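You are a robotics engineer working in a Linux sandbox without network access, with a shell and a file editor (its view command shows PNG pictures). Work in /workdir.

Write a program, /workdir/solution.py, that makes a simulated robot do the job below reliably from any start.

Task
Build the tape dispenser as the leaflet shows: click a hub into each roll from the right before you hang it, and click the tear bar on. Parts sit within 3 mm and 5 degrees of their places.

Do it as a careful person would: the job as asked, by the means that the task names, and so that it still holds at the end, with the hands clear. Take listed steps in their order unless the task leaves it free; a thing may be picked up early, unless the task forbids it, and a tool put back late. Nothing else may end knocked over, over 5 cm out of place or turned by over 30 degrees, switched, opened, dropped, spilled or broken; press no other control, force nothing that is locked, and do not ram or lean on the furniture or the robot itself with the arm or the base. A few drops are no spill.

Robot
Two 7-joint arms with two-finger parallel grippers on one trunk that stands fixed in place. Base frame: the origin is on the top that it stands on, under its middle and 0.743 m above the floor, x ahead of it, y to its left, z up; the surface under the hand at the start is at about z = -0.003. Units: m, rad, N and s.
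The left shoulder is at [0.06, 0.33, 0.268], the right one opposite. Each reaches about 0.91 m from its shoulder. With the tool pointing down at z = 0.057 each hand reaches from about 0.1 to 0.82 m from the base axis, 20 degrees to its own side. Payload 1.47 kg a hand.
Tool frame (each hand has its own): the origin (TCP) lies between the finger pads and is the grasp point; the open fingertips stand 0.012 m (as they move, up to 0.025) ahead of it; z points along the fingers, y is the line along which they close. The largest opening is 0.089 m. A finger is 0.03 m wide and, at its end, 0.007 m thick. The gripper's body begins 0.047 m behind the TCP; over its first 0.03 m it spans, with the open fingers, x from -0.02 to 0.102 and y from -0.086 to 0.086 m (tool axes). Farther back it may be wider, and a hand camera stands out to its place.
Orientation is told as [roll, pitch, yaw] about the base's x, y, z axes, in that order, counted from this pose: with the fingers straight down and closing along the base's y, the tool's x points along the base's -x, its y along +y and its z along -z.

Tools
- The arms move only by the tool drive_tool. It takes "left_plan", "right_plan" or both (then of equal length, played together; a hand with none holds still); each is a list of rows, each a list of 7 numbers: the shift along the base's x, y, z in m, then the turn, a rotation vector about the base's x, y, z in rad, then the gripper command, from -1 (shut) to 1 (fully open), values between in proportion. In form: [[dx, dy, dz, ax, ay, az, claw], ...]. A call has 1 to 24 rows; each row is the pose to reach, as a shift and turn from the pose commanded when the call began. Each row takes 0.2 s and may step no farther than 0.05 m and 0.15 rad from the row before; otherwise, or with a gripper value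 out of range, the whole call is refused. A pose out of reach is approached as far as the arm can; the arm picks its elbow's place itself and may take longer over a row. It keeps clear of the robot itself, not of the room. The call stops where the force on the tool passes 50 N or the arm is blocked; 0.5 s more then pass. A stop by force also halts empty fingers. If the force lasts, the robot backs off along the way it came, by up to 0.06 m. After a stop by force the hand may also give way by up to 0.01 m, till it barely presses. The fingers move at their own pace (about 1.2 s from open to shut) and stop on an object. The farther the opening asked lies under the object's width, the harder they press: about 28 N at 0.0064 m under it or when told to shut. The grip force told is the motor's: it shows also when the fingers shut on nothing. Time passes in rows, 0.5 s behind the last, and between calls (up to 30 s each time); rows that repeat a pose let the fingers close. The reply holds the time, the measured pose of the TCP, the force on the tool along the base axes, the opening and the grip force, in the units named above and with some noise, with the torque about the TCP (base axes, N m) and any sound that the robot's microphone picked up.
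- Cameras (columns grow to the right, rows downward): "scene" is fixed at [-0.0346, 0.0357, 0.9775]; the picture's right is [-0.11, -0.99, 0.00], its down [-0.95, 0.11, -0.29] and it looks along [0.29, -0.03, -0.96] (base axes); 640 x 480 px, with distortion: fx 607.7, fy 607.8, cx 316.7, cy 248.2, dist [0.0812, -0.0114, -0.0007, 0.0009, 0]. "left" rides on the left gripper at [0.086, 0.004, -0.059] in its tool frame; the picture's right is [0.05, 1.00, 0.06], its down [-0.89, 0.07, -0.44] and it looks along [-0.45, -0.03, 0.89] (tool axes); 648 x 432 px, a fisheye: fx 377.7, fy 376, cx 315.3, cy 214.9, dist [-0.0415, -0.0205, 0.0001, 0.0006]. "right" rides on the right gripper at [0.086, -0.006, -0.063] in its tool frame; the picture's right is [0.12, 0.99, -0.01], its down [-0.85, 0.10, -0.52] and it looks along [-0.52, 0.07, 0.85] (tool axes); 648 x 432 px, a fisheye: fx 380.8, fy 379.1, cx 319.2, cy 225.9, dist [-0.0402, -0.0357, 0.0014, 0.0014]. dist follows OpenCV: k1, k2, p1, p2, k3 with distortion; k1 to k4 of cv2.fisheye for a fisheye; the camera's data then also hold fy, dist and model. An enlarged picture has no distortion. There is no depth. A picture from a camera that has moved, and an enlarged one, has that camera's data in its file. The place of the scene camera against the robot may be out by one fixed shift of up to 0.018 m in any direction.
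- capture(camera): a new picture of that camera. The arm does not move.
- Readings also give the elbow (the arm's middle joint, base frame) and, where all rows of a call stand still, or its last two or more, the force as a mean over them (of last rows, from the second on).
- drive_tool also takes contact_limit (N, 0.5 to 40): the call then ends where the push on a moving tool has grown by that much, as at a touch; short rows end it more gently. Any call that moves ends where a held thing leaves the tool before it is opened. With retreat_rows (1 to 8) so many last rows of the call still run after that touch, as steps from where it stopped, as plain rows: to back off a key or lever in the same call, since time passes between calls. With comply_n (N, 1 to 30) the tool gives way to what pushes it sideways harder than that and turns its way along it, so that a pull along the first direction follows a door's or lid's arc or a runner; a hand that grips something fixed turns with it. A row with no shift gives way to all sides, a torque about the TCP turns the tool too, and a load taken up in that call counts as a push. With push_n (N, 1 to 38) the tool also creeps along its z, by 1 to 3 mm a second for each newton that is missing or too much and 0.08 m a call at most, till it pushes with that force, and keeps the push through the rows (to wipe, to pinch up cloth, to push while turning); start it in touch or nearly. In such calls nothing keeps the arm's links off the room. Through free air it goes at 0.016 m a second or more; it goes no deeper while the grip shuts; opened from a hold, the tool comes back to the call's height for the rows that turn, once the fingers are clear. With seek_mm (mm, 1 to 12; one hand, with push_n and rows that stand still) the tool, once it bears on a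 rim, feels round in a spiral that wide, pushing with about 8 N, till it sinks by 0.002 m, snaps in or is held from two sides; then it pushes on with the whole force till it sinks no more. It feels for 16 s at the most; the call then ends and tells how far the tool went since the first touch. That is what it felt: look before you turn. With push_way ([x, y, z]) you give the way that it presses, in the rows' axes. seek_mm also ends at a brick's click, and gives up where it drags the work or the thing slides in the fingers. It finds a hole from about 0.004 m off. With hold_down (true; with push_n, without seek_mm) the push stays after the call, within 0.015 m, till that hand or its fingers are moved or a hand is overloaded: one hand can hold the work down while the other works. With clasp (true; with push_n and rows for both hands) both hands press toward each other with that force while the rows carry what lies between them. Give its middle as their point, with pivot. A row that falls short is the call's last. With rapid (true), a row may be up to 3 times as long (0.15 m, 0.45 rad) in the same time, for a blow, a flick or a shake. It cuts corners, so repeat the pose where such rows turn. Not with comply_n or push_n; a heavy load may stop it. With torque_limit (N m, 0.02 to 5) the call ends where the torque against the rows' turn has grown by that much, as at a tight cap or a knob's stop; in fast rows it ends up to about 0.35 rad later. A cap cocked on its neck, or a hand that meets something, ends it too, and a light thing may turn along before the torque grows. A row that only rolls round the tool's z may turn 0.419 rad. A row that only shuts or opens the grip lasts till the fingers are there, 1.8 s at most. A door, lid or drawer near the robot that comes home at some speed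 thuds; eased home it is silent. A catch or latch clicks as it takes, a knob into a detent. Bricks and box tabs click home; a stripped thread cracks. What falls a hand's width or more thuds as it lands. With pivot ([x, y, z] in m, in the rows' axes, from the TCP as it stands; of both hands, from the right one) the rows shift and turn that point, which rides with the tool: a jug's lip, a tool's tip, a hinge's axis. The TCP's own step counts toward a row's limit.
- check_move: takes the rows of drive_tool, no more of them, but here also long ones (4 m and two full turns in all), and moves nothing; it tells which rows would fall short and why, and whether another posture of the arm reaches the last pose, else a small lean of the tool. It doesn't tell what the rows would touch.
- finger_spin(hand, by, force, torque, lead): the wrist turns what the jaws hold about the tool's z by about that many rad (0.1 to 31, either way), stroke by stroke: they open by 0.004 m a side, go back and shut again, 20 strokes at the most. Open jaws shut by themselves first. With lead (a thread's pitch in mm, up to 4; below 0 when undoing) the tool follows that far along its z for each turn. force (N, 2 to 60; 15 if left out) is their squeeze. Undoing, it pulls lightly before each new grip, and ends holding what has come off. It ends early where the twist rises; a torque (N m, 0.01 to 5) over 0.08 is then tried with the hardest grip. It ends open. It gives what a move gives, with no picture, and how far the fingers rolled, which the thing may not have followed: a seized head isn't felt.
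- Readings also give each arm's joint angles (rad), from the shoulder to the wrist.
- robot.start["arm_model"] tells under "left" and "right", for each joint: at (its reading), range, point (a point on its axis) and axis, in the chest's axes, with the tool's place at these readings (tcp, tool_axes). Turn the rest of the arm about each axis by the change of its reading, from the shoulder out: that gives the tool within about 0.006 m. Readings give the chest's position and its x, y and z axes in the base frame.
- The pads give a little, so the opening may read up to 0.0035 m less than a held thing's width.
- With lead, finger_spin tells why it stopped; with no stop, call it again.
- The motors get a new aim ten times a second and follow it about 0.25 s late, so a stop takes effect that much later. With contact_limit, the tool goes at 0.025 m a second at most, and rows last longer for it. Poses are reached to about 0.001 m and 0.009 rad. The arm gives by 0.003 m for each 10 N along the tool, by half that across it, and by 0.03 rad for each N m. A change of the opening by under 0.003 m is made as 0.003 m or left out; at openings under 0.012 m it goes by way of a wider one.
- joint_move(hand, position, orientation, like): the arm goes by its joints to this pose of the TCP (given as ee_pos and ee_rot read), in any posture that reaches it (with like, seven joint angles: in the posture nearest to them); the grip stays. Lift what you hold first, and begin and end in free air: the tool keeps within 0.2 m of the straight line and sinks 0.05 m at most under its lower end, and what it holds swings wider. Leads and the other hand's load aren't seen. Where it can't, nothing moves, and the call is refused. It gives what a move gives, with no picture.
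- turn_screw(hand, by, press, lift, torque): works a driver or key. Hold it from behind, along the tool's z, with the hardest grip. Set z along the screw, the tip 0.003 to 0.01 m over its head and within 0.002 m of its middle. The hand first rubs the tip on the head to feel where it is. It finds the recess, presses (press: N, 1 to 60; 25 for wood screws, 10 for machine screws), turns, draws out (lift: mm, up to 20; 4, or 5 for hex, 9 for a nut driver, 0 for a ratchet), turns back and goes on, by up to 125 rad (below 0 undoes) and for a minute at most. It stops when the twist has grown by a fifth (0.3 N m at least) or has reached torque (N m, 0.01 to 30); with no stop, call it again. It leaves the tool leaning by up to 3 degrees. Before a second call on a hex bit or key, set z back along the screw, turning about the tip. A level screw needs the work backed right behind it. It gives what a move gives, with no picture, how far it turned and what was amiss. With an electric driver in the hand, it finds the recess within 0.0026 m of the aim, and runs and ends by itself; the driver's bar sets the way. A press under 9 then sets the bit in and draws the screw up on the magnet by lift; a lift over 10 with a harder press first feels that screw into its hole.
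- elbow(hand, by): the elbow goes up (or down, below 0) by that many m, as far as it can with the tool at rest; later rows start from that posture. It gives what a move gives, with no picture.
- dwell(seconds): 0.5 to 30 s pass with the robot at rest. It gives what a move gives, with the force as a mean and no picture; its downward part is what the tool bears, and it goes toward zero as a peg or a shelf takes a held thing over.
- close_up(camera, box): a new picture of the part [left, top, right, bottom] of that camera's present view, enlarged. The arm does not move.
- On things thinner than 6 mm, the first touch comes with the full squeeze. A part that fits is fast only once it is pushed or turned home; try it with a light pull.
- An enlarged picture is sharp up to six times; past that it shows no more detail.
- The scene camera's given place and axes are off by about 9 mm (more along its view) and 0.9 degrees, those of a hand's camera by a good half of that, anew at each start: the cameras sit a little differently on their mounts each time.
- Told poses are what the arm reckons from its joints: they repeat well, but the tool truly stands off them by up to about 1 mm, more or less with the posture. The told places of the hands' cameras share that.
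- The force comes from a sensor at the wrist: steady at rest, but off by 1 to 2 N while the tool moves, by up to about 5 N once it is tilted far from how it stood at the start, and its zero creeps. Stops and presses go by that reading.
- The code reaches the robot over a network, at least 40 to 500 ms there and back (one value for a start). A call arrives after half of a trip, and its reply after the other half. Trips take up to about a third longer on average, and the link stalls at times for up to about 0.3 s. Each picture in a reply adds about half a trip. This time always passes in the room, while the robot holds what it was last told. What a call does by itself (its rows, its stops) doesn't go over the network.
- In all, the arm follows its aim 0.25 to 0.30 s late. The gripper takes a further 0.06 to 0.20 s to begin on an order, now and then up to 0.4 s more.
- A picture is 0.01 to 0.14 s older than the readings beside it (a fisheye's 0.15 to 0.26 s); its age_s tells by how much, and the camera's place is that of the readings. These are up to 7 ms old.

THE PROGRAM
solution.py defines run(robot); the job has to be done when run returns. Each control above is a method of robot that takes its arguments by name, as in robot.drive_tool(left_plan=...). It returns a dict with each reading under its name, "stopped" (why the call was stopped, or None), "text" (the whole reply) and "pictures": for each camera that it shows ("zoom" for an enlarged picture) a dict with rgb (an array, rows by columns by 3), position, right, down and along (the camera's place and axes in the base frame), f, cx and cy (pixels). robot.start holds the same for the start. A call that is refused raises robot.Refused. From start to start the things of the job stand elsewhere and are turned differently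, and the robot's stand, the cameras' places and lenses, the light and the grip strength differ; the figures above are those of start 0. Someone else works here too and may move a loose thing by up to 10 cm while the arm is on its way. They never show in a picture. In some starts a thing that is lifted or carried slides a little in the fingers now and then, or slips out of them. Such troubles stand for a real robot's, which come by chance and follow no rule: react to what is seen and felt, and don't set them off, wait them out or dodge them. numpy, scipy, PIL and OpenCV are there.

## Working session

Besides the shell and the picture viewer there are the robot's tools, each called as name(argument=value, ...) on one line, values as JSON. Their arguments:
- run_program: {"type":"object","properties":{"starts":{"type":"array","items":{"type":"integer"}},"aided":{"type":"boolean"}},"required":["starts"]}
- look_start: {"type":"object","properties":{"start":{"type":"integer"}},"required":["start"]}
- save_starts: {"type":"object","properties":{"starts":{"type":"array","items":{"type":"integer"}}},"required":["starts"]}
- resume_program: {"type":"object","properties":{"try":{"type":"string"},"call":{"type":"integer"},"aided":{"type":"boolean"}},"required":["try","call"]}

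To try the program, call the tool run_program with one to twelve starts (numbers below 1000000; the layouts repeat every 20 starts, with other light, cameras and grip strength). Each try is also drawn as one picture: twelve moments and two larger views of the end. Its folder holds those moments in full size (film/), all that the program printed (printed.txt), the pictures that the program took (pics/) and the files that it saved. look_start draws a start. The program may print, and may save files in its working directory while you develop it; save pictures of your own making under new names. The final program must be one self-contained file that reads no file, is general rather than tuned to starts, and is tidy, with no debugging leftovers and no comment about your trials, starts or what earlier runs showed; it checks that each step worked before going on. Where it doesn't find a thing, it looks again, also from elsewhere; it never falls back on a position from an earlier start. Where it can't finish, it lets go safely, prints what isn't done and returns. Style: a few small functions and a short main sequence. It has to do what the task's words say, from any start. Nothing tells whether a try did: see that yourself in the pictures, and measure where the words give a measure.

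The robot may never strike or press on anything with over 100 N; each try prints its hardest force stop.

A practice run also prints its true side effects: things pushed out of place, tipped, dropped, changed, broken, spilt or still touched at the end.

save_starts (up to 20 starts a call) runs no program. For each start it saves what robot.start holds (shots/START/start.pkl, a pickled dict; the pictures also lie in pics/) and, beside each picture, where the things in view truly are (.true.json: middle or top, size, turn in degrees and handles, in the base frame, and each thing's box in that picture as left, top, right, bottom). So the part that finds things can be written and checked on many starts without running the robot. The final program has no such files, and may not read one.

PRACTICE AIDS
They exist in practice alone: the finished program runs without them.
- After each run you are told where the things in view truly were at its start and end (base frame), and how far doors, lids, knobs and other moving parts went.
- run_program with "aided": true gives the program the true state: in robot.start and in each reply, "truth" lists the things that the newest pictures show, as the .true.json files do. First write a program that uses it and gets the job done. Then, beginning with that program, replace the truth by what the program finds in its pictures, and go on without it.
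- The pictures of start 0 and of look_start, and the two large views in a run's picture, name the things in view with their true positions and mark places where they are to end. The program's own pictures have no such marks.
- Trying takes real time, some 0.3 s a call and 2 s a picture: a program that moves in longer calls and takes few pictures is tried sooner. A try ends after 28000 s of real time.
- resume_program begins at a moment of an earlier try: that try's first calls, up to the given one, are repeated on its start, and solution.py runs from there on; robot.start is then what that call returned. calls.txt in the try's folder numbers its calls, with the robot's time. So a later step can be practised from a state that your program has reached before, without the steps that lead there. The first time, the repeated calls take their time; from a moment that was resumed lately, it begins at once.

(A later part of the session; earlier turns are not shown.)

```bash
cd /workdir; wc -l src/*; cat src/1_shapes.py src/2_vision.py
```

```text
  379 src/1_shapes.py
  282 src/2_vision.py
  176 src/3_hand.py
  199 src/4_bench.py
  201 src/5_planning.py
  179 src/6_handling.py
  206 src/7_job.py
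   51 src/dbg.py
   22 src/t_drop.py
   42 src/t_hub.py
    7 src/t_look.py
    7 src/t_press.py
   28 src/t_reach.py
   17 src/t_run.py
   13 src/t_survey.py
 1809 total
"""Builds the tape dispenser as its leaflet shows.

Parts are found by laying models of their edges over the hand cameras' pictures, again just
before each grip and each insertion. Poses are 4x4 matrices in m. The parts' own measures are
in mm at nominal size; the kit's true size is measured on its base.
"""
from contextlib import suppress
from copy import copy
from dataclasses import dataclass, replace
from functools import lru_cache
from itertools import product

import cv2
import numpy as np
from numpy import pi
from numpy.linalg import inv, norm
from scipy.spatial import Delaunay
from scipy.spatial.distance import cdist
from scipy.spatial.transform import Rotation

MM = 0.001
X, Y, Z = np.eye(3)
DOWN = np.diag([-1.0, 1.0, -1.0])
SIDES = 1, -1
WIDE_OPEN = 0.089
TRIES = 12


class Setback(Exception):
    """A step did not work; it may be tried again after a new look."""


# ---------------------------------------------------------------- geometry

def turn(vector):
    return Rotation.from_rotvec(vector).as_matrix()


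def rotvec(matrix):
    return Rotation.from_matrix(matrix).as_rotvec()


def wrap(angle):
    return (angle + pi) % (2 * pi) - pi


def pose(place=(0, 0, 0), axes=np.eye(3)):
    matrix = np.eye(4)
    matrix[:3, :3], matrix[:3, 3] = axes, place
    return matrix


def apply(matrix, points):
    return points @ matrix[:3, :3].T + matrix[:3, 3]


BACK, HALF_TURN = pose(-0.07 * Z), pose(axes=turn(pi * Z))


def raised(matrix, height):
    return pose(Z * height) @ matrix


def rigid(matrix):
    """A pose without the size that it may include."""
    return matrix @ pose(axes=np.eye(3) / norm(matrix[:3, 0]))


def direction(vector):
    return vector / max(norm(vector), 1e-9)


def excess(value, limit):
    return np.maximum(0, value - limit)


def overstep(value, limit, unit):
    """A cost that grows steeply once the value is past its limit."""
    return np.sum((excess(value, limit) / unit) ** 2)


def swing(start, end):
    """Rotation vector of the shortest turn from one direction to another."""
    axis = np.cross(start, end)
    return direction(axis) * np.arctan2(norm(axis), start @ end)


def lean_and_yaw(tool):
    lean = swing(-Z, tool[:3, 2])
    ahead = -turn(-lean) @ tool[:3, 0]
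    return lean, np.arctan2(ahead[1], ahead[0])


def grid(*spans):
    return np.stack(np.meshgrid(*spans), -1).reshape(-1, len(spans))


def span(reach, step):
    return np.arange(-int(reach / step), int(reach / step) + 1) * step


# ---------------------------------------------------------------- models

def loft(rings):
    """Corners and outward triangles of the closed skin over a stack of flat rings."""
    rings = np.array(rings, float)
    levels, count, _ = rings.shape
    this = np.arange(count)
    after = (this + 1) % count
    band = np.r_[np.c_[this, after, after + count], np.c_[this, after + count, this + count]]
    faces = np.vstack([band + level * count for level in range(levels - 1)])
    if np.allclose(rings[0], rings[-1]):
        faces %= (levels - 1) * count
    else:
        flat = np.float32(np.delete(rings[0], np.ptp(rings[0], axis=0).argmin(), 1))
        cap = np.sort([face for face in Delaunay(flat).simplices
                       if cv2.pointPolygonTest(flat, flat[face].mean(0).tolist(), False) > 0])
        faces = np.vstack([faces, cap[:, ::-1], cap + (levels - 1) * count])
    corners = rings.reshape(-1, 3)
    return corners, faces if np.linalg.det(corners[faces]).sum() > 0 else faces[:, ::-1]


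def prism(outline, axis, start, end):
    return loft([np.insert(np.array(outline, float), axis, level, 1) for level in (start, end)])


def lathe(profile, axis=0, centre=(0, 0), sides=32):
    angles = np.arange(sides) * 2 * pi / sides
    circle = np.c_[np.cos(angles), np.sin(angles)]
    return loft([np.insert(radius * circle + centre, axis, level, 1) for level, radius in profile])


def oblong(half_u, half_v, radius=0, centre=(0, 0)):
    arc = np.linspace(0, pi / 2, 5 if radius else 1)
    return np.vstack([np.c_[u * (half_u - radius) + radius * np.cos(arc + k * pi / 2),
                            v * (half_v - radius) + radius * np.sin(arc + k * pi / 2)]
                      for k, (u, v) in enumerate([(1, 1), (-1, 1), (-1, -1), (1, -1)])]) + centre


def mirrored(half, middle=0):
    return [(middle + u, v) for u, v in half] + [(middle - u, v) for u, v in half[::-1]]


class Shape:
    """A union of solids, with points strung along its edges. Its trim has another colour."""

    def __init__(self, solids, spacing=1.5, trim=()):
        last_plain = sum(len(corners) for corners, _ in solids)
        solids = [*solids, *trim]
        firsts = np.cumsum([0] + [len(corners) for corners, _ in solids])
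        faces = np.vstack([own + first for (_, own), first in zip(solids, firsts)])
        self.corners = np.vstack([corners for corners, _ in solids]) * MM
        self.boxes = [(corners.min(0) * MM, corners.max(0) * MM) for corners, _ in solids]
        self.radius = norm(self.corners, axis=1).max()
        self.triangles = self.corners[faces]
        normals = np.cross(*(self.triangles[:, k] - self.triangles[:, 0] for k in (1, 2)))
        normals /= norm(normals, axis=1, keepdims=True) + 1e-18
        owner = {(face[k - 1], face[k]): i for i, face in enumerate(faces) for k in range(3)}
        rows, in_trim, run = [], [], 0
        for (a, b), left in owner.items():
            right = owner.get((b, a), left)
            if a < b and normals[left] @ normals[right] < 0.9999:
                edge = self.corners[b] - self.corners[a]
                count, run = divmod(run + norm(edge) / (spacing * MM), 1)
                rows += [(self.corners[a] + edge * (k + 0.5) / count, edge / norm(edge),
                          normals[left], normals[right]) for k in range(int(count))]
                in_trim += [a >= last_plain] * int(count)
        self.points, self.ways, self.left, self.right = np.array(rows).transpose(1, 0, 2)
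        self.trim = np.array(in_trim)
        self.sharp = (self.left * self.right).sum(1) < 0.8

    def distance(self, points):
        """Roughly how near the nearest of the points comes, up to 0.02 m; below 0 inside."""
        points = points[norm(points, axis=1) < self.radius + 0.02]
        return min(np.maximum(low - points, points - high).max(1).min(initial=0.02)
                   for low, high in self.boxes)


def fingertip(opening):
    """How far the fingertips stand ahead of the TCP; they swing on 55 mm links."""
    return np.sqrt(0.0547 ** 2 - (opening / 2 - 0.0095) ** 2) - 0.030


@lru_cache(maxsize=None)
def gripper(opening_mm):
    """The room that fingers, palm, camera and wrist take up, in the tool frame."""
    half, tip = opening_mm / 2, fingertip(opening_mm * MM) / MM
    solids = [prism(oblong(20, 50), 2, -77, -47), prism(oblong(19, 20, 0, (87, 0)), 2, -85, -45),
              prism(oblong(39, 60), 2, -150, -77), prism(oblong(10, 17, 0, (-46, 0)), 2, -128, -77),
              prism(oblong(45, 45), 2, -290, -150)]
    link = [(half + 1, tip - 40), (half + 19, tip - 40), (62 + half * 0.55, -60), (half / 3, -60)]
    for side in (1, -1):
        solids += [prism(oblong(15.5, 4, 0, (0, side * (half + 4))), 2, tip - 45, tip),
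                   prism(oblong(9, 3.5, 0, (0, side * (half + 11))), 2, tip - 45, tip - 13),
                   prism(np.array(link) * (side, 1), 0, -18, 18)]
    return Shape(solids, 4)


@dataclass(eq=False)
class Grip:
    """A way to hold a part, in the part's frame."""
    closing: np.ndarray
    approach: np.ndarray
    tips: tuple          # the point between the fingertips
    width: float
    gap: float = 5       # room left by each finger on the way in
    cost: float = 0
    then: tuple = ()     # if it is unfit for setting the part in: the other hand's grips for taking over

    @property
    def passes(self):
        return 1 + self.then[0].passes if self.then else 0

    def spun(self, angle):
        closing, approach, tips = np.array([self.closing, self.approach, self.tips]) @ turn(X * angle)
        return replace(self, closing=closing, approach=approach, tips=tips)

    def tool(self, scale):
        place = np.array(self.tips) * MM * scale - self.approach * fingertip(self.width * MM * scale)
        return pose(place, np.c_[np.cross(self.closing, self.approach), self.closing, self.approach])

    def opening(self, scale):
        return min(WIDE_OPEN, (self.width * scale + 2 * self.gap) * MM)


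def tilted(*grips, least=-0.75, most=0.75, rise=0):
    """The grips, each also with the hand leaning away from its camera's side, or toward it (below 0).
    With rise, the leaning fingers reach no deeper than upright ones."""
    return tuple(replace(grip, approach=turn(grip.closing * tilt) @ grip.approach,
                         tips=grip.tips - grip.approach * rise * abs(np.sin(tilt)),
                         cost=grip.cost + abs(tilt) + tilt ** 2)
                 for grip in grips for tilt in np.arange(least, most + 0.1, 0.25))


@dataclass(eq=False)
class Kind:
    """A sort of part. Its frame is that of the built dispenser: x right, y back, z up."""
    name: str
    shape: Shape
    colour: str
    ups: tuple = (Z,)         # the axes that can point up while it lies about
    cradles: tuple = ()       # heights over the table at which its tray or its seat holds it level
    round: bool = False       # alike all round x
    reversible: bool = False  # alike after half a turn about z
    entry: float = 0          # how far it slides into its seat
    guided: float = 6.5       # how near its seat it has to come to be sure of it
    grips: tuple = ()
    trim: str = "any"         # the colour of its trim


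FINGERTIPS = Kind("fingertips", Shape(
    [prism(outline, 1, side * inner, side * outer) for side in (1, -1)
     for outline, inner, outer in [(oblong(14.7, 21, 2.9, (0.7, -11.2)), 44.5, 47.3),
                                   (oblong(14.7, 26, 4.1, (0.7, -13.7)), 47.3, 52.4)]], 1), "black")
FINGER_ROOTS = Shape([prism(outline, 1, side * inner, side * 60) for side in (1, -1)
                      for outline, inner in [(oblong(16, 25, 0, (0, -26)), 51.5),
                                             (oblong(19, 12, 0, (0, -38)), 43)]], 10)

SLOTS = (-64.45, -22.15, 22.15, 64.45)
SLOT_Y, FORK_Y, PIN_Y, BASE_HEIGHT = 38.2, -32.2, -73.4, 18
FORK = mirrored([(12, 0), (12, 30.3), (7.5, 30.3), (4.6, 25.5), (4.6, 18.2)], FORK_Y)
BASE = Kind("base", Shape(
    [prism(oblong(90, 90, 8), 2, -BASE_HEIGHT, 0)]
    + [prism(oblong(4.3, 30.35, 0, (x, SLOT_Y)), 2, 0, 0.01) for x in SLOTS]
    + [prism(FORK, 0, x - 2.9, x + 2.9) for x in (-74.4, 74.4)], 3,
    [lathe([(0, 2.9), (11.3, 2.9), (12.3, 1.9)], 2, (x, PIN_Y), 16) for x in (-60.3, 60.3)]), "dark")
LEAFLET = Kind("leaflet", Shape([prism(oblong(210, 147.3), 2, -2, 0)], 6), "grey")

PLATE_OUTLINE = mirrored([(28, -37.5), (30, -34.5), (30, -26.4), (40.1, -26.4), (40.1, 18.5),
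                          (20.4, 37.5), (9, 37.5), (5.6, 31.9), (5.6, 18.2)])
PLATE_GRIPS = tilted(*[Grip(Y, -Z, (x, 0, -12), 80, cost=abs(x) / 20) for x in (0, 7, -7)],
                     Grip(X, -Z, (0, 0, 8), 8, cost=1.5))
PLATE = Kind(
    "side plate", Shape([prism(PLATE_OUTLINE, 0, -4, 4)]), "red", (Z, X), reversible=True, entry=11,
    grips=(*PLATE_GRIPS, *[Grip(Y, side * X, (side * 2.8, 0, -8), 80, then=PLATE_GRIPS) for side in SIDES]))
ROLLER = Kind(
    "guide roller", Shape([lathe([(-80.8, 4), (-69.3, 4), (-69.3, 8.07), (69.3, 8.07), (69.3, 4),
                                  (80.8, 4)], sides=24)], 2),
    "grey", cradles=(14, 32), round=True, reversible=True, entry=12,
    grips=tilted(Grip(Y, -Z, (0, 0, -13), 16), Grip(Y, -Z, (0, 0, -6.5), 16, cost=0.5), rise=13))
BAR_TOP = 9.2
BAR_GRIPS = tilted(Grip(Y, -Z, (0, 0, -11), 18), rise=13)
BAR = Kind(
    "tear bar", Shape([prism(oblong(75.2, 8.8, 3.5), 2, -14.5, BAR_TOP)], 2,
                      [prism(oblong(68.2, 1.2), 2, BAR_TOP, 14.3)]),
    "blue", (Z, Y), reversible=True, entry=12, trim="grey",
    grips=BAR_GRIPS + tilted(*[Grip(Z, side * Y, (end * 44, side * 7, 0), 29, then=BAR_GRIPS)
                               for side, end in product(SIDES, SIDES)], rise=13))

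HUB_PROFILE = np.array([(-28.3, 5.05), (-14.1, 5.05), (-14.1, 13), (-10, 15.75), (10, 15.75),
                        (10, 21.4), (15.2, 21.4), (15.2, 5.05), (28.3, 5.05)])
HUB_FLANGE = 15.2
HUB_HOME = 2.5   # from a roll's middle to its hub's
HUB_GRIPS = (tilted(Grip(-Y, -Z, (22, 0, -10), 43), least=-0.5, most=0)
             + tilted(Grip(Y, -Z, (22, 0, -10), 43, cost=0.5), least=0, most=0.5))
BY_PIN = tuple(replace(grip, tips=(32, 0, -10), width=10, cost=grip.cost + 4) for grip in HUB_GRIPS)
HUB = Kind(
    "hub", Shape([lathe(HUB_PROFILE)], 1),
    "grey", (turn(Y * 0.275) @ Z, turn(Y * -0.89) @ Z), (11,), round=True, entry=28,
    grips=(*HUB_GRIPS, *BY_PIN,
           *[Grip(side * Y, -Z, (-14, 0, -9), 31.5, then=HUB_GRIPS).spun(pi * 7 / 9) for side in SIDES]))

TAPE, CORE = (lathe([(-12.5, inner), (-12.5, outer), (12.5, outer), (12.5, inner), (-12.5, inner)], sides=40)
              for inner, outer in ((18.4, 40), (16.4, 18.1)))
BY_RIM = tuple(replace(grip, tips=12 * grip.approach + 2 * X) for grip in
               tilted(Grip(-Y, -Z, 0, 80), least=-0.25) + tilted(Grip(Y, -Z, 0, 80, cost=0.7)))
BY_FACES = tuple(Grip(side * X, -Z, (0, 0, 23.5), 25, cost=0.5).spun(pi * 5 / 6) for side in SIDES)
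RELAY = tuple(replace(grip, then=BY_RIM) for grip in BY_FACES)


def roll_grips(by_faces):
    """A roll that lies flat is lifted along its axis, and taken over by its faces."""
    flat = [Grip(side * Y, face * X, (face * 8, 0, 0), 80, then=by_faces) for side, face in product(SIDES, SIDES)]
    return *BY_RIM, *by_faces, *[grip.spun(pi * 5 / 6) for grip in flat]


YELLOW, SILVER = (Kind(name, Shape([TAPE], 1.5, [CORE]), colour, (Z, X), round=True, entry=55, guided=12,
                       grips=roll_grips(RELAY))
                  for name, colour in (("yellow roll", "yellow"), ("silver roll", "grey")))
WITH_HUB = {kind: replace(kind, shape=Shape([TAPE], 1.5, [CORE, lathe(HUB_PROFILE + (HUB_HOME, 0))]),
                          ups=(Z, turn(Y * 1.21) @ Z, turn(Y * -1.09) @ Z), cradles=(29,),
                          grips=roll_grips(BY_FACES + RELAY))
            for kind in (YELLOW, SILVER)}


class Part:
    def __init__(self, kind):
        self.kind, self.name, self.scale = kind, kind.name, 1.0
        self.carrier = None   # the hand that holds it, or the base once it is set in
        self.local = None     # its pose on its carrier or else in the room; None while unknown
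        self.grip = None
        self.source = None    # the tool's pose when it was taken up
< truncated lines 350-392 >
...       rolls = level + np.arange(36) * pi / 18 if self.kind.round else [0]
        return [place @ pose(axes=turn(X * roll) @ turn(Z * flip))
                for roll in rolls for flip in (0, pi)[:1 + self.kind.reversible]]


# ---------------------------------------------------------------- seeing

def colour_mask(image, colour):
    hue, saturation, value = cv2.split(cv2.cvtColor(image, cv2.COLOR_RGB2HSV))
    usual = np.median(value)
    if colour == "red":
        return ((hue > 325) | (hue < 22)) & (saturation > 0.42) & (value > 12)
    if colour == "blue":
        return (hue > 195) & (hue < 250) & (saturation > 0.35) & (value > 25)
    if colour == "yellow":
        return (hue > 42) & (hue < 85) & (saturation > 0.4) & (value > 35)
    if colour == "black":
        return value < 0.45 * usual
    if colour == "dark":
        return (value < 1.5 * usual) & ((saturation < 0.4) | (value < 30))
    if colour == "grey":
        return (saturation < 0.4) & (value > 0.6 * usual)
    return value >= 0


class View:
    """An enlarged picture of a hand camera, with the hand's state when it was taken."""

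    def __init__(self, picture, hand):
        self.image = cv2.GaussianBlur(np.float32(picture["rgb"]), (0, 0), 0.9)
        self.focal = picture["f"]
        self.centre = np.array([picture["cx"], picture["cy"]]) - 0.5
        self.size = np.array(self.image.shape[1::-1])
        self.hand = hand
        self.tool = camera_pose(picture) @ inv(hand.told_mount)
        self.grippers = [apply(each.pose, gripper(round(each.opening / MM)).triangles)
                         for each in (hand, hand.mate)]
        self.masks = {}

    @property
    def from_world(self):
        return inv(self.tool @ self.hand.mount)

    def pixels(self, points):
        return points[..., :2] / np.maximum(points[..., 2:], 0.002) * self.focal + self.centre

    def cells(self, pixels):
        cells = np.clip(pixels + 0.5, 0, self.size - 1).astype(int)
        return cells[..., 1], cells[..., 0]

    def mask(self, colour):
        if colour not in self.masks:
            self.masks[colour] = colour_mask(self.image * self.hand.balance, colour)
        return self.masks[colour]

    def blind(self, screens=()):
        """Where the hands or these other things fill the picture, and the picture's border."""
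        blind = np.pad(np.zeros(self.size[::-1] - 2, np.uint8), 1, constant_values=1)
        for triangle in apply(self.from_world, np.vstack([*self.grippers, *screens])):
            if triangle[:, 2].min() > 0.025 and np.linalg.det(triangle) < 0:
                cv2.fillConvexPoly(blind, np.int32(self.pixels(triangle)), 1)
        return blind > 0

    def borders(self, colour):
        """For 16 outward directions: how far each pixel is from an edge with the colour inside."""
        bright = np.sqrt(self.image * 255)
        du, dv = (cv2.Sobel(bright, cv2.CV_32F, *order) for order in ((1, 0), (0, 1)))
        rows, columns = np.nonzero(cv2.Canny(np.uint8(bright), 18, 36, L2gradient=True))
        du, dv = du[rows, columns], dv[rows, columns]
        angle = np.arctan2(2 * (du * dv).sum(1), (du * du - dv * dv).sum(1)) / 2
        maps = []
        for way in np.arange(16) * pi / 8:
            inside = self.cells(np.c_[columns - 2.5 * np.cos(way), rows - 2.5 * np.sin(way)])
            chosen = (abs(np.sin(angle - way)) < 0.35) & self.mask(colour)[inside]
            blank = np.ones(self.image.shape[:2], np.uint8)
            blank[rows[chosen], columns[chosen]] = 0
            maps.append(np.minimum(cv2.distanceTransform(blank, cv2.DIST_L2, 3), 1000))
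        return np.array(maps)

    def edges_near(self, pixels, normals, reach):
        """Offset along each normal to the likeliest edge, and how clear that edge is."""
        steps = np.arange(-int(reach) - 2, int(reach) + 3)
        lines = pixels[:, None] + steps[:, None] * normals[:, None]
        sideways = (normals[:, ::-1] * (1, -1))[:, None]
        profile = sum(cv2.remap(self.image, np.float32(lines + side * sideways), None, cv2.INTER_LINEAR,
                                borderMode=cv2.BORDER_REPLICATE) for side in (-2, 0, 2)) / 3
        slope = norm(profile[:, 2:] - profile[:, :-2], axis=2)
        before, here, after = slope[:, :-2], slope[:, 1:-1], slope[:, 2:]
        contrast = here ** 2 / (profile[:, 2:-2].mean(2) + 10)
        clarity = ((here >= before) & (here > after) & (contrast > 0.1)) * contrast / (contrast + 1)
        best = np.arange(len(pixels)), (clarity * np.exp(-(steps[2:-2] / reach) ** 2)).argmax(1)
        fraction = 0.5 * (before - after)[best] / np.minimum((before - 2 * here + after)[best], -1e-6)
        return steps[2:-2][best[1]] + np.clip(fraction, -1, 1), clarity[best]


def camera_pose(picture):
    axes = np.c_[picture["right"], picture["down"], picture["along"]]
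    return pose(picture["position"], turn(rotvec(axes)))


def hidden(points, triangles):
    """Which points lie behind one of the triangles, all in the camera's frame."""
    facing = inv(triangles[np.linalg.det(triangles) < -1e-13]).transpose(0, 2, 1)
    shares = (np.float32(facing).reshape(-1, 3) @ np.float32(points).T).reshape(len(facing), 3, -1)
    return ((shares.min(1) > 0) & (shares.sum(1) > 1.004)).any(0)


def outline(view, shape, to_camera, screens=None):
    """Which of a shape's edge points face the camera, their pixels and normals, and which of them
    lie on its rim. With screens (triangles), only those that the picture really shows."""
    eye = shape.points - inv(to_camera)[:3, 3]
    left, right = (np.einsum("ij,ij->i", normals, eye) < 0 for normals in (shape.left, shape.right))
    chosen = np.flatnonzero((left != right) | (left & shape.sharp))
    if screens is not None:
        points = apply(to_camera, shape.points[chosen])
        inside = (abs(view.pixels(points) - view.size / 2) < view.size / 2 - 5).all(1)
        chosen = chosen[inside & ~hidden(points, np.vstack([apply(to_camera, shape.triangles), screens]))]
    points = shape.points[chosen]
    pixels = view.pixels(apply(to_camera, points))
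    ways = view.pixels(apply(to_camera, points + MM * shape.ways[chosen])) - pixels
    normals = ways[:, ::-1] * (-1, 1) / (norm(ways, axis=1, keepdims=True) + 1e-12)
    return chosen, pixels, normals * np.where(left[chosen], 1, -1)[:, None], (left != right)[chosen]


class Guess:
    """A pose to be refined, and how far its shift, turn and size may be off."""

    def __init__(self, first, shift, angle, size=()):
        self.first = first
        self.spread = np.r_[np.ones(3) * shift, np.ones(3) * angle, size] + 1e-7
        self.change = np.zeros(len(self.spread))

    def pose(self, extra=0):
        change = self.change + extra
        return pose(self.first[:3, 3] + change[:3],
                    turn(change[3:6]) @ self.first[:3, :3] * (1 + change[6:].sum()))


@dataclass
class Sight:
    """A thing in one picture, with the guesses that lead from its frame to the camera's."""
    view: View
    kind: Kind
    camera: Guess
    place: Guess
    offset: np.ndarray    # where it sits on what is placed
    screens: np.ndarray   # triangles that may hide it

    def to_camera(self, extra=None):
        camera, place = (0, 0) if extra is None else (extra[:6], extra[6:])
        return self.camera.pose(camera) @ self.place.pose(place) @ self.offset

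    def equations(self, reach):
        """Linear equations for the changes of the guesses that lay the thing on the edges seen."""
        view, now, count = self.view, self.to_camera(), 6 + len(self.place.change)
        chosen, pixels, normals, _ = outline(view, self.kind.shape, now, self.screens)
        points = self.kind.shape.points[chosen]
        if not len(points):
            return np.zeros((0, count)), np.zeros(0), np.zeros(0), 1
        reach = np.clip(reach * view.focal / norm(now[:3, 3]), 2.5, 30)
        slopes = [((view.pixels(apply(self.to_camera(extra), points)) - pixels) * normals).sum(1) * 1e6
                  for extra in np.eye(count) * 1e-6]
        return np.array(slopes).T, *view.edges_near(pixels, normals, reach), reach / 4

    def support(self):
        """How many points of the thing's rim the picture bears out, and how many should show."""
        view, shape, to_camera = self.view, self.kind.shape, self.to_camera()
        chosen, pixels, normals, rim = outline(view, shape, to_camera, self.screens)
        chosen, pixels, normals = chosen[rim], pixels[rim], normals[rim]
        if not rim.any():
            return 0, 0
        tolerance = max(1.0, 0.8 * MM * view.focal / norm(to_camera[:3, 3]))
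        offsets, clarity = view.edges_near(pixels, normals, 2 + 1.5 * tolerance)
        inside = view.cells(pixels - 2.5 * normals)
        coloured = view.mask(self.kind.colour)[inside] | shape.trim[chosen] & view.mask(self.kind.trim)[inside]
        hits = (abs(offsets) < tolerance) * (clarity > 0.15) * (0.3 + 0.7 * coloured)
        return worth(normals) @ hits * len(hits), len(hits)


def refine(sights, reach=4 * MM):
    """Changes the guesses so that the things lie on the pictures' edges; gives each sight's support."""
    guesses = list(dict.fromkeys(guess for sight in sights for guess in (sight.camera, sight.place)))
    stiffness = np.concatenate([guess.spread for guess in guesses]) ** -2
    ends = np.cumsum([len(guess.spread) for guess in guesses])
    slots = dict(zip(guesses, np.split(np.arange(ends[-1]), ends)))
    for share in (1, 0.7, 0.45, 0.3, 0.2, 0.15):
        equations = [sight.equations(reach * share) for sight in sights]
        step = np.zeros(len(stiffness))
        for _ in range(6):
            matrix = np.diag(stiffness)
            pull = -stiffness * np.concatenate([guess.change for guess in guesses])
            for sight, (slopes, offsets, clarity, tolerance) in zip(sights, equations):
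                own = np.r_[slots[sight.camera], slots[sight.place]]
                weighted = slopes.T * clarity / (1 + ((offsets - slopes @ step[own]) / tolerance) ** 2) ** 2
                matrix[np.ix_(own, own)] += weighted @ slopes
                pull[own] += weighted @ offsets
            step = np.linalg.solve(matrix, pull)
        for guess in guesses:
            guess.change += step[slots[guess]]
    return np.array([sight.support() for sight in sights])


def worth(normals):
    """Weights for points of a rim that give a long part's short ends their due."""
    weights = 1 / len(normals) + (normals @ inv(normals.T @ normals + 5 * np.eye(2)) * normals).sum(1)
    return weights / weights.sum()


def agreement(counts):
    borne_out, expected = np.reshape(counts, (-1, 2)).sum(0)
    return borne_out / (expected + 10)


def search(views, kind, turns, spots, step, count, screens=()):
    """The best distinct poses of a thing, with their scores, among all turns at all spots."""
    maps = [np.where(view.blind(screens), np.float32(-1), view.borders(kind.colour)) for view in views]
    if np.ptp(spots[:, 0]) > 0.1:
        spots = spots[sum(votes(view, distances, spots) for view, distances in zip(views, maps)) > 0]
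    tiles = np.floor(spots[:, :2] / 0.15) @ (1, 100)
    found, best = [], []
    for axes, tile in product(turns, np.unique(tiles)):
        places = spots[tiles == tile]
        tally = np.zeros((2, len(places)))
        for view, distances in zip(views, maps):
            if len(places):
                tally += rim_hits(view, distances, kind.shape, axes, places, step)
                alive = tally[0] > 0.3 * tally[1] - 0.12
                places, tally = places[alive], tally[:, alive]
        scores = tally[0] / (tally[1] + 0.5)
        found += [(scores[k], places[k], axes) for k in np.argsort(-scores)[:30]]
    for score, place, axes in sorted(found, key=lambda item: -item[0]):
        if len(best) < count and not any(norm(place - other[:3, 3]) < 3 * step
                                         and norm(axes - other[:3, :3]) < 0.7 for _, other in best):
            best.append((score, pose(place, axes)))
    return best


def votes(view, distances, spots):
    """For a spot in view: 1 if an edge of the right colour is near, else -2."""
    points = apply(view.from_world, spots)
    away = distances.min(0)[view.cells(view.pixels(points))]
    return (away >= 0) * np.where(away < 0.028 * view.focal / abs(points[:, 2]), 1, -2)


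def rim_hits(view, distances, shape, axes, places, step):
    """For each place: the share of the shape's rim that lies on edges, and the share in view."""
    middle, from_world = places.mean(0), view.from_world
    to_camera = from_world @ pose(middle, axes)
    chosen, _, normals, rim = outline(view, shape, to_camera)
    some = np.flatnonzero(rim & ~shape.trim[chosen])
    if not len(some):
        return 0
    some = some[np.searchsorted(np.cumsum(worth(normals[some])), np.linspace(0.01, 0.99, 48))]
    ways = np.rint(np.arctan2(normals[some, 1], normals[some, 0]) * 8 / pi).astype(int) % 16
    x, y, z = (np.float32(apply(to_camera, shape.points[chosen[some]])).T[:, :, None]
               + np.float32(from_world[:3, :3] @ (places - middle).T)[:, None])
    zoom = np.float32(view.focal) / np.maximum(z, 0.002)
    columns, rows = (np.clip(value * zoom + float(centre + 0.5), 0, int(size - 1)).astype(int)
                     for value, centre, size in zip((x, y), view.centre, view.size))
    away = distances[ways[:, None], rows, columns]
    hits = np.maximum(1 - away / np.maximum(4, 2 * step * zoom), 0)
    return np.array([(hits * (away >= 0)).mean(0), (away >= 0).mean(0)])


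def calibrate(hand, views):
    """Finds the camera's colour cast and, from the open fingers, how it really sits on its hand."""
    colours = np.vstack([view.image[::4, ::4].reshape(-1, 3) for view in views])
    white = colours[colours.min(1) > np.percentile(colours.min(1), 85)].mean(0)
    hand.balance = white.mean() / white
    merged = copy(views[0])
    merged.image = np.max([view.image for view in views], 0)
    merged.tool, merged.masks, merged.grippers = np.eye(4), {}, [np.zeros((0, 3, 3))]
    shifts = grid(*[span(0.018, 0.0015)] * 3)
    results = []
    for _, trial in search([merged], FINGERTIPS, [np.eye(3)], shifts, 0.0015, 4):
        camera, guess = Guess(inv(hand.mount), 0, 0), Guess(trial, 0.005, 0.01)
        screens = apply(camera.first @ trial, FINGER_ROOTS.triangles)
        for chosen, reach in (([merged], 4 * MM), (views, 1.5 * MM)):
            counts = refine([Sight(view, FINGERTIPS, camera, guess, pose(), screens) for view in chosen], reach)
        results.append((agreement(counts), guess.pose()))
    score, fingers = max(results, key=lambda result: result[0])
    note("calibrate", hand.name, [r[0] for r in results], fingers[:3, 3] * 1000, rotvec(fingers[:3, :3]) * 1000, hand.balance)
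    if score < 0.7:
        raise Setback(f"the {hand.name} camera does not show its fingers")
    hand.mount = inv(fingers @ pose(axes=turn(Y * 0.003))) @ hand.mount
```

```bash
cd /workdir; cat /tmp/c2.py; cat build.sh; cat src/dbg.py; cat resume.py
```

```text
import sys; sys.path.insert(0,'/workdir')
from convbench import *
def edges_near(self, pixels, normals, reach, favour=None):
    steps = np.arange(-int(reach) - 2, int(reach) + 3)
    lines = pixels[:, None] + steps[:, None] * normals[:, None]
    sideways = (normals[:, ::-1] * (1, -1))[:, None]
    profile = sum(cv2.remap(self.image, np.float32(lines + side * sideways), None, cv2.INTER_LINEAR, borderMode=cv2.BORDER_REPLICATE) for side in (-2, 0, 2)) / 3
    slope = norm(profile[:, 2:] - profile[:, :-2], axis=2)
    before, here, after = slope[:, :-2], slope[:, 1:-1], slope[:, 2:]
    contrast = here ** 2 / (profile[:, 2:-2].mean(2) + 10)
    clarity = ((here >= before) & (here > after) & (contrast > 0.1)) * contrast / (contrast + 1)
    f=1
    if favour is not None:
        m=favour[0][self.cells(lines)]; f=1+P['k']*favour[1][:,None]*(m[:,:-4]&~m[:,4:])
    best = np.arange(len(pixels)), (clarity * f* np.exp(-(steps[2:-2] / reach) ** 2)).argmax(1)
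    fraction = 0.5 * (before - after)[best] / np.minimum((before - 2 * here + after)[best], -1e-6)
    return steps[2:-2][best[1]] + np.clip(fraction, -1, 1), (clarity*(f if P['w'] else 1))[best]
def equations(self, reach):
    view, now, count = self.view, self.to_camera(), 6 + len(self.place.change)
    chosen, pixels, normals, rim = outline(view, self.kind.shape, now, self.screens)
    points = self.kind.shape.points[chosen]
    if not len(points): return np.zeros((0, count)), np.zeros(0), np.zeros(0), 1
    coarse=reach>P['c']
    reach = np.clip(reach * view.focal / norm(now[:3, 3]), 2.5, 30)
    slopes = [((view.pixels(apply(self.to_camera(extra), points)) - pixels) * normals).sum(1) * 1e6 for extra in np.eye(count) * 1e-6]
    plain=rim&~self.kind.shape.trim[chosen]
    o,c=view.edges_near(pixels, normals, reach,(view.mask(self.kind.colour),plain) if coarse else None)
    if coarse and P['only']: c=c*np.where(plain,1,.1)
    return np.array(slopes).T, o,c, reach / (P['t'] if coarse else 4)
View.edges_near=edges_near; Sight.equations=equations
P={}
def var(**k):
    def f(): P.update(dict(k=0,w=0,only=0,c=.002,t=4),**k)
    return f
if __name__=='__main__': go({'k3':var(k=3),'k3w':var(k=3,w=1),'k3wt2':var(k=3,w=1,t=2),'t2':var(t=2)})
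#!/bin/bash
# usage: build.sh extra files...   (dev build with logging)
cat src/[1-9]_*.py "$@" src/dbg.py > solution.py


# ================= development only
import pickle, time, traceback
LOGF = []; KEYS = set()
T0 = time.time()
def fmt(v):
    if isinstance(v, (float, np.floating)): return f"{round(float(v), 3 if abs(v) < 1 else 2 if abs(v) < 10 else 1):g}"
    if isinstance(v, (np.ndarray, list, tuple)): return "[" + " ".join(fmt(x) for x in v) + "]"
    return str(v)
def note(*a): LOGF.append(" ".join(fmt(v) for v in a).replace(".000 ", " ").replace(".000]", "]"))
class Spy:
    def __init__(s, robot): s.r = robot; s.start = robot.start; s.Refused = robot.Refused; s.n = 0
    def __getattr__(s, name):
        def call(**k):
            s.n += 1
            rep = getattr(s.r, name)(**k)
            if name == "drive_tool":
                h = "left" if "left_plan" in k else "right"
                extra = [l[:150] for l in rep["text"].splitlines() if not l.startswith(("t:", "left_", "right_", "chest", "left joints", "right joints", "head"))]
                new = set(rep) - KEYS; KEYS.update(new)
                if new: note('KEYS', str({k: rep[k] for k in new if k not in ('text', 'pictures')})[:600])
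                note(f"  #{s.n}", h[0], rep["t"], np.array(rep[h + "_ee_pos"]) * 1000, rep[h + "_ee_rot"], "F", str(rep[h + "_ft_force"]), "w", rep[h + "_width"] * 1000,
                     "q", str(np.round(rep[h + "_joint angles"], 1).tolist()), {a: b for a, b in k.items() if "plan" not in a} or "", *extra)
            elif name == "joint_move": h = k["hand"]; note(f"  #{s.n} JM", h, rep["t"], np.array(rep[h + "_ee_pos"]) * 1000, rep[h + "_ee_rot"], rep[h + "_joint angles"], rep[h + "_width"], rep["stopped"])
            elif name == "elbow": note(f"  #{s.n} elbow", k["hand"], rep[k["hand"] + "_elbow"])
            return rep
        return call
VIEWS = []
_init = View.__init__
def _spy_init(self, picture, hand):
    _init(self, picture, hand)
    self.index = len(VIEWS)
    state = [(p.name, [k.shape for k in [BASE,LEAFLET,PLATE,ROLLER,BAR,HUB,YELLOW,SILVER,*WITH_HUB.values()]].index(p.kind.shape), p.scale, p.pose, p.carrier and p.carrier.name) for p in [BENCH[0].base, BENCH[0].leaflet, *BENCH[0].parts]] if BENCH else None
    VIEWS.append(dict(pic={k: v for k, v in picture.items() if k != "rgb"}, hand=hand.name, told=hand.told_mount, mount=hand.mount, opening=hand.opening, state=state, balance=hand.balance, room=BENCH[0].room, grippers=self.grippers, call=getattr(hand.robot, "n", 0)))
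    note("  view", self.index, hand.name)
View.__init__ = _spy_init
BENCH = []
_binit = Bench.__init__
def _spy_bench(self, robot): _binit(self, robot); BENCH[:] = [self]
Bench.__init__ = _spy_bench
_run, _print = run, print
def print(*a): note("PRINT", *a); _print(*a)
def run(robot):
    try: _run(Spy(robot))
    except Exception as e: note(traceback.format_exc()); _print('EXC', repr(e)[:200])
    finally:
        for p in [BENCH[0].base, *BENCH[0].parts] if BENCH else []:
            if p.pose is not None: note("END", p.name, p.pose[:3, 3] * 1000, p.pose[:3, 0], p.scale)
        open("log.txt", "w").write("\n".join(LOGF) + "\n"); pickle.dump(VIEWS, open("views.pkl", "wb"))
        _print("real", round(time.time() - T0), "cpu", round(time.process_time()))
"""usage: resume.py run call skip [extra.py]  -> dev build that goes on from that call"""
import sys,pickle,base64,subprocess
run,call,skip=sys.argv[1],int(sys.argv[2]),int(sys.argv[3])
V=pickle.load(open(f'runs/{run}/views.pkl','rb')); log=open(f'runs/{run}/log.txt').read()
after=[v for v in V if v['call']>call]; v=after[0] if after and '--next' in sys.argv else [v for v in V if v['call']<=call][-1]
H={w['hand']:(w['told'],w['mount'],w['balance']) for w in V}
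l=[x for x in log.splitlines() if x.startswith('leaflet ')][-1].split()
st=base64.b64encode(pickle.dumps((H,v['state'],v['room'],float(l[1])>float(l[2]),pickle.load(open(f'shots/{int(run.split("start")[1])%20}/start.pkl','rb'))['arm_model']))).decode()
open('/tmp/res.py','w').write(f'''
import pickle, base64
RH, RSTATE, RROOM, RYEL, RARM = pickle.loads(base64.b64decode("{st}"))
_b0 = Builder.__init__
def _b1(b, robot):
    robot.start = dict(robot.start, pictures={{n: robot.capture(camera=n)["pictures"][n] for n in ("left", "right")}})
    _b0(b, robot); b.room = RROOM; P = []
    for h in b.hands: h.told_mount, h.mount, h.balance = RH[h.name]; h.claw = -1.0 if h.read("grasp_force") > 5 else min(1.0, 2 * h.opening / WIDE_OPEN - 1)
    K = [BASE, LEAFLET, PLATE, ROLLER, BAR, HUB, YELLOW, SILVER, *WITH_HUB.values()]
    for name, k, scale, po, carrier in RSTATE:
        p = Part(K[k]); p.scale = scale; P.append(p); p.put(po, {{None: None, "left": b.left, "right": b.right, "base": P[0]}}[carrier]); p.grip = (p.kind.grips or [None])[0]
    b.base, b.leaflet, *b.parts = P
Builder.__init__ = _b1
Builder.survey = lambda b: (YELLOW, SILVER) if RYEL else (SILVER, YELLOW)
_att, _cnt = Builder.attempt, [0]
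def _att1(b, *a):
    _cnt[0] += 1
    if not 1 < _cnt[0] <= {skip} + 1: return _att(b, *a)
Builder.attempt = _att1
''')
subprocess.run(['./build.sh','/tmp/res.py',*[a for a in sys.argv[4:] if a[0]!='-']])
```

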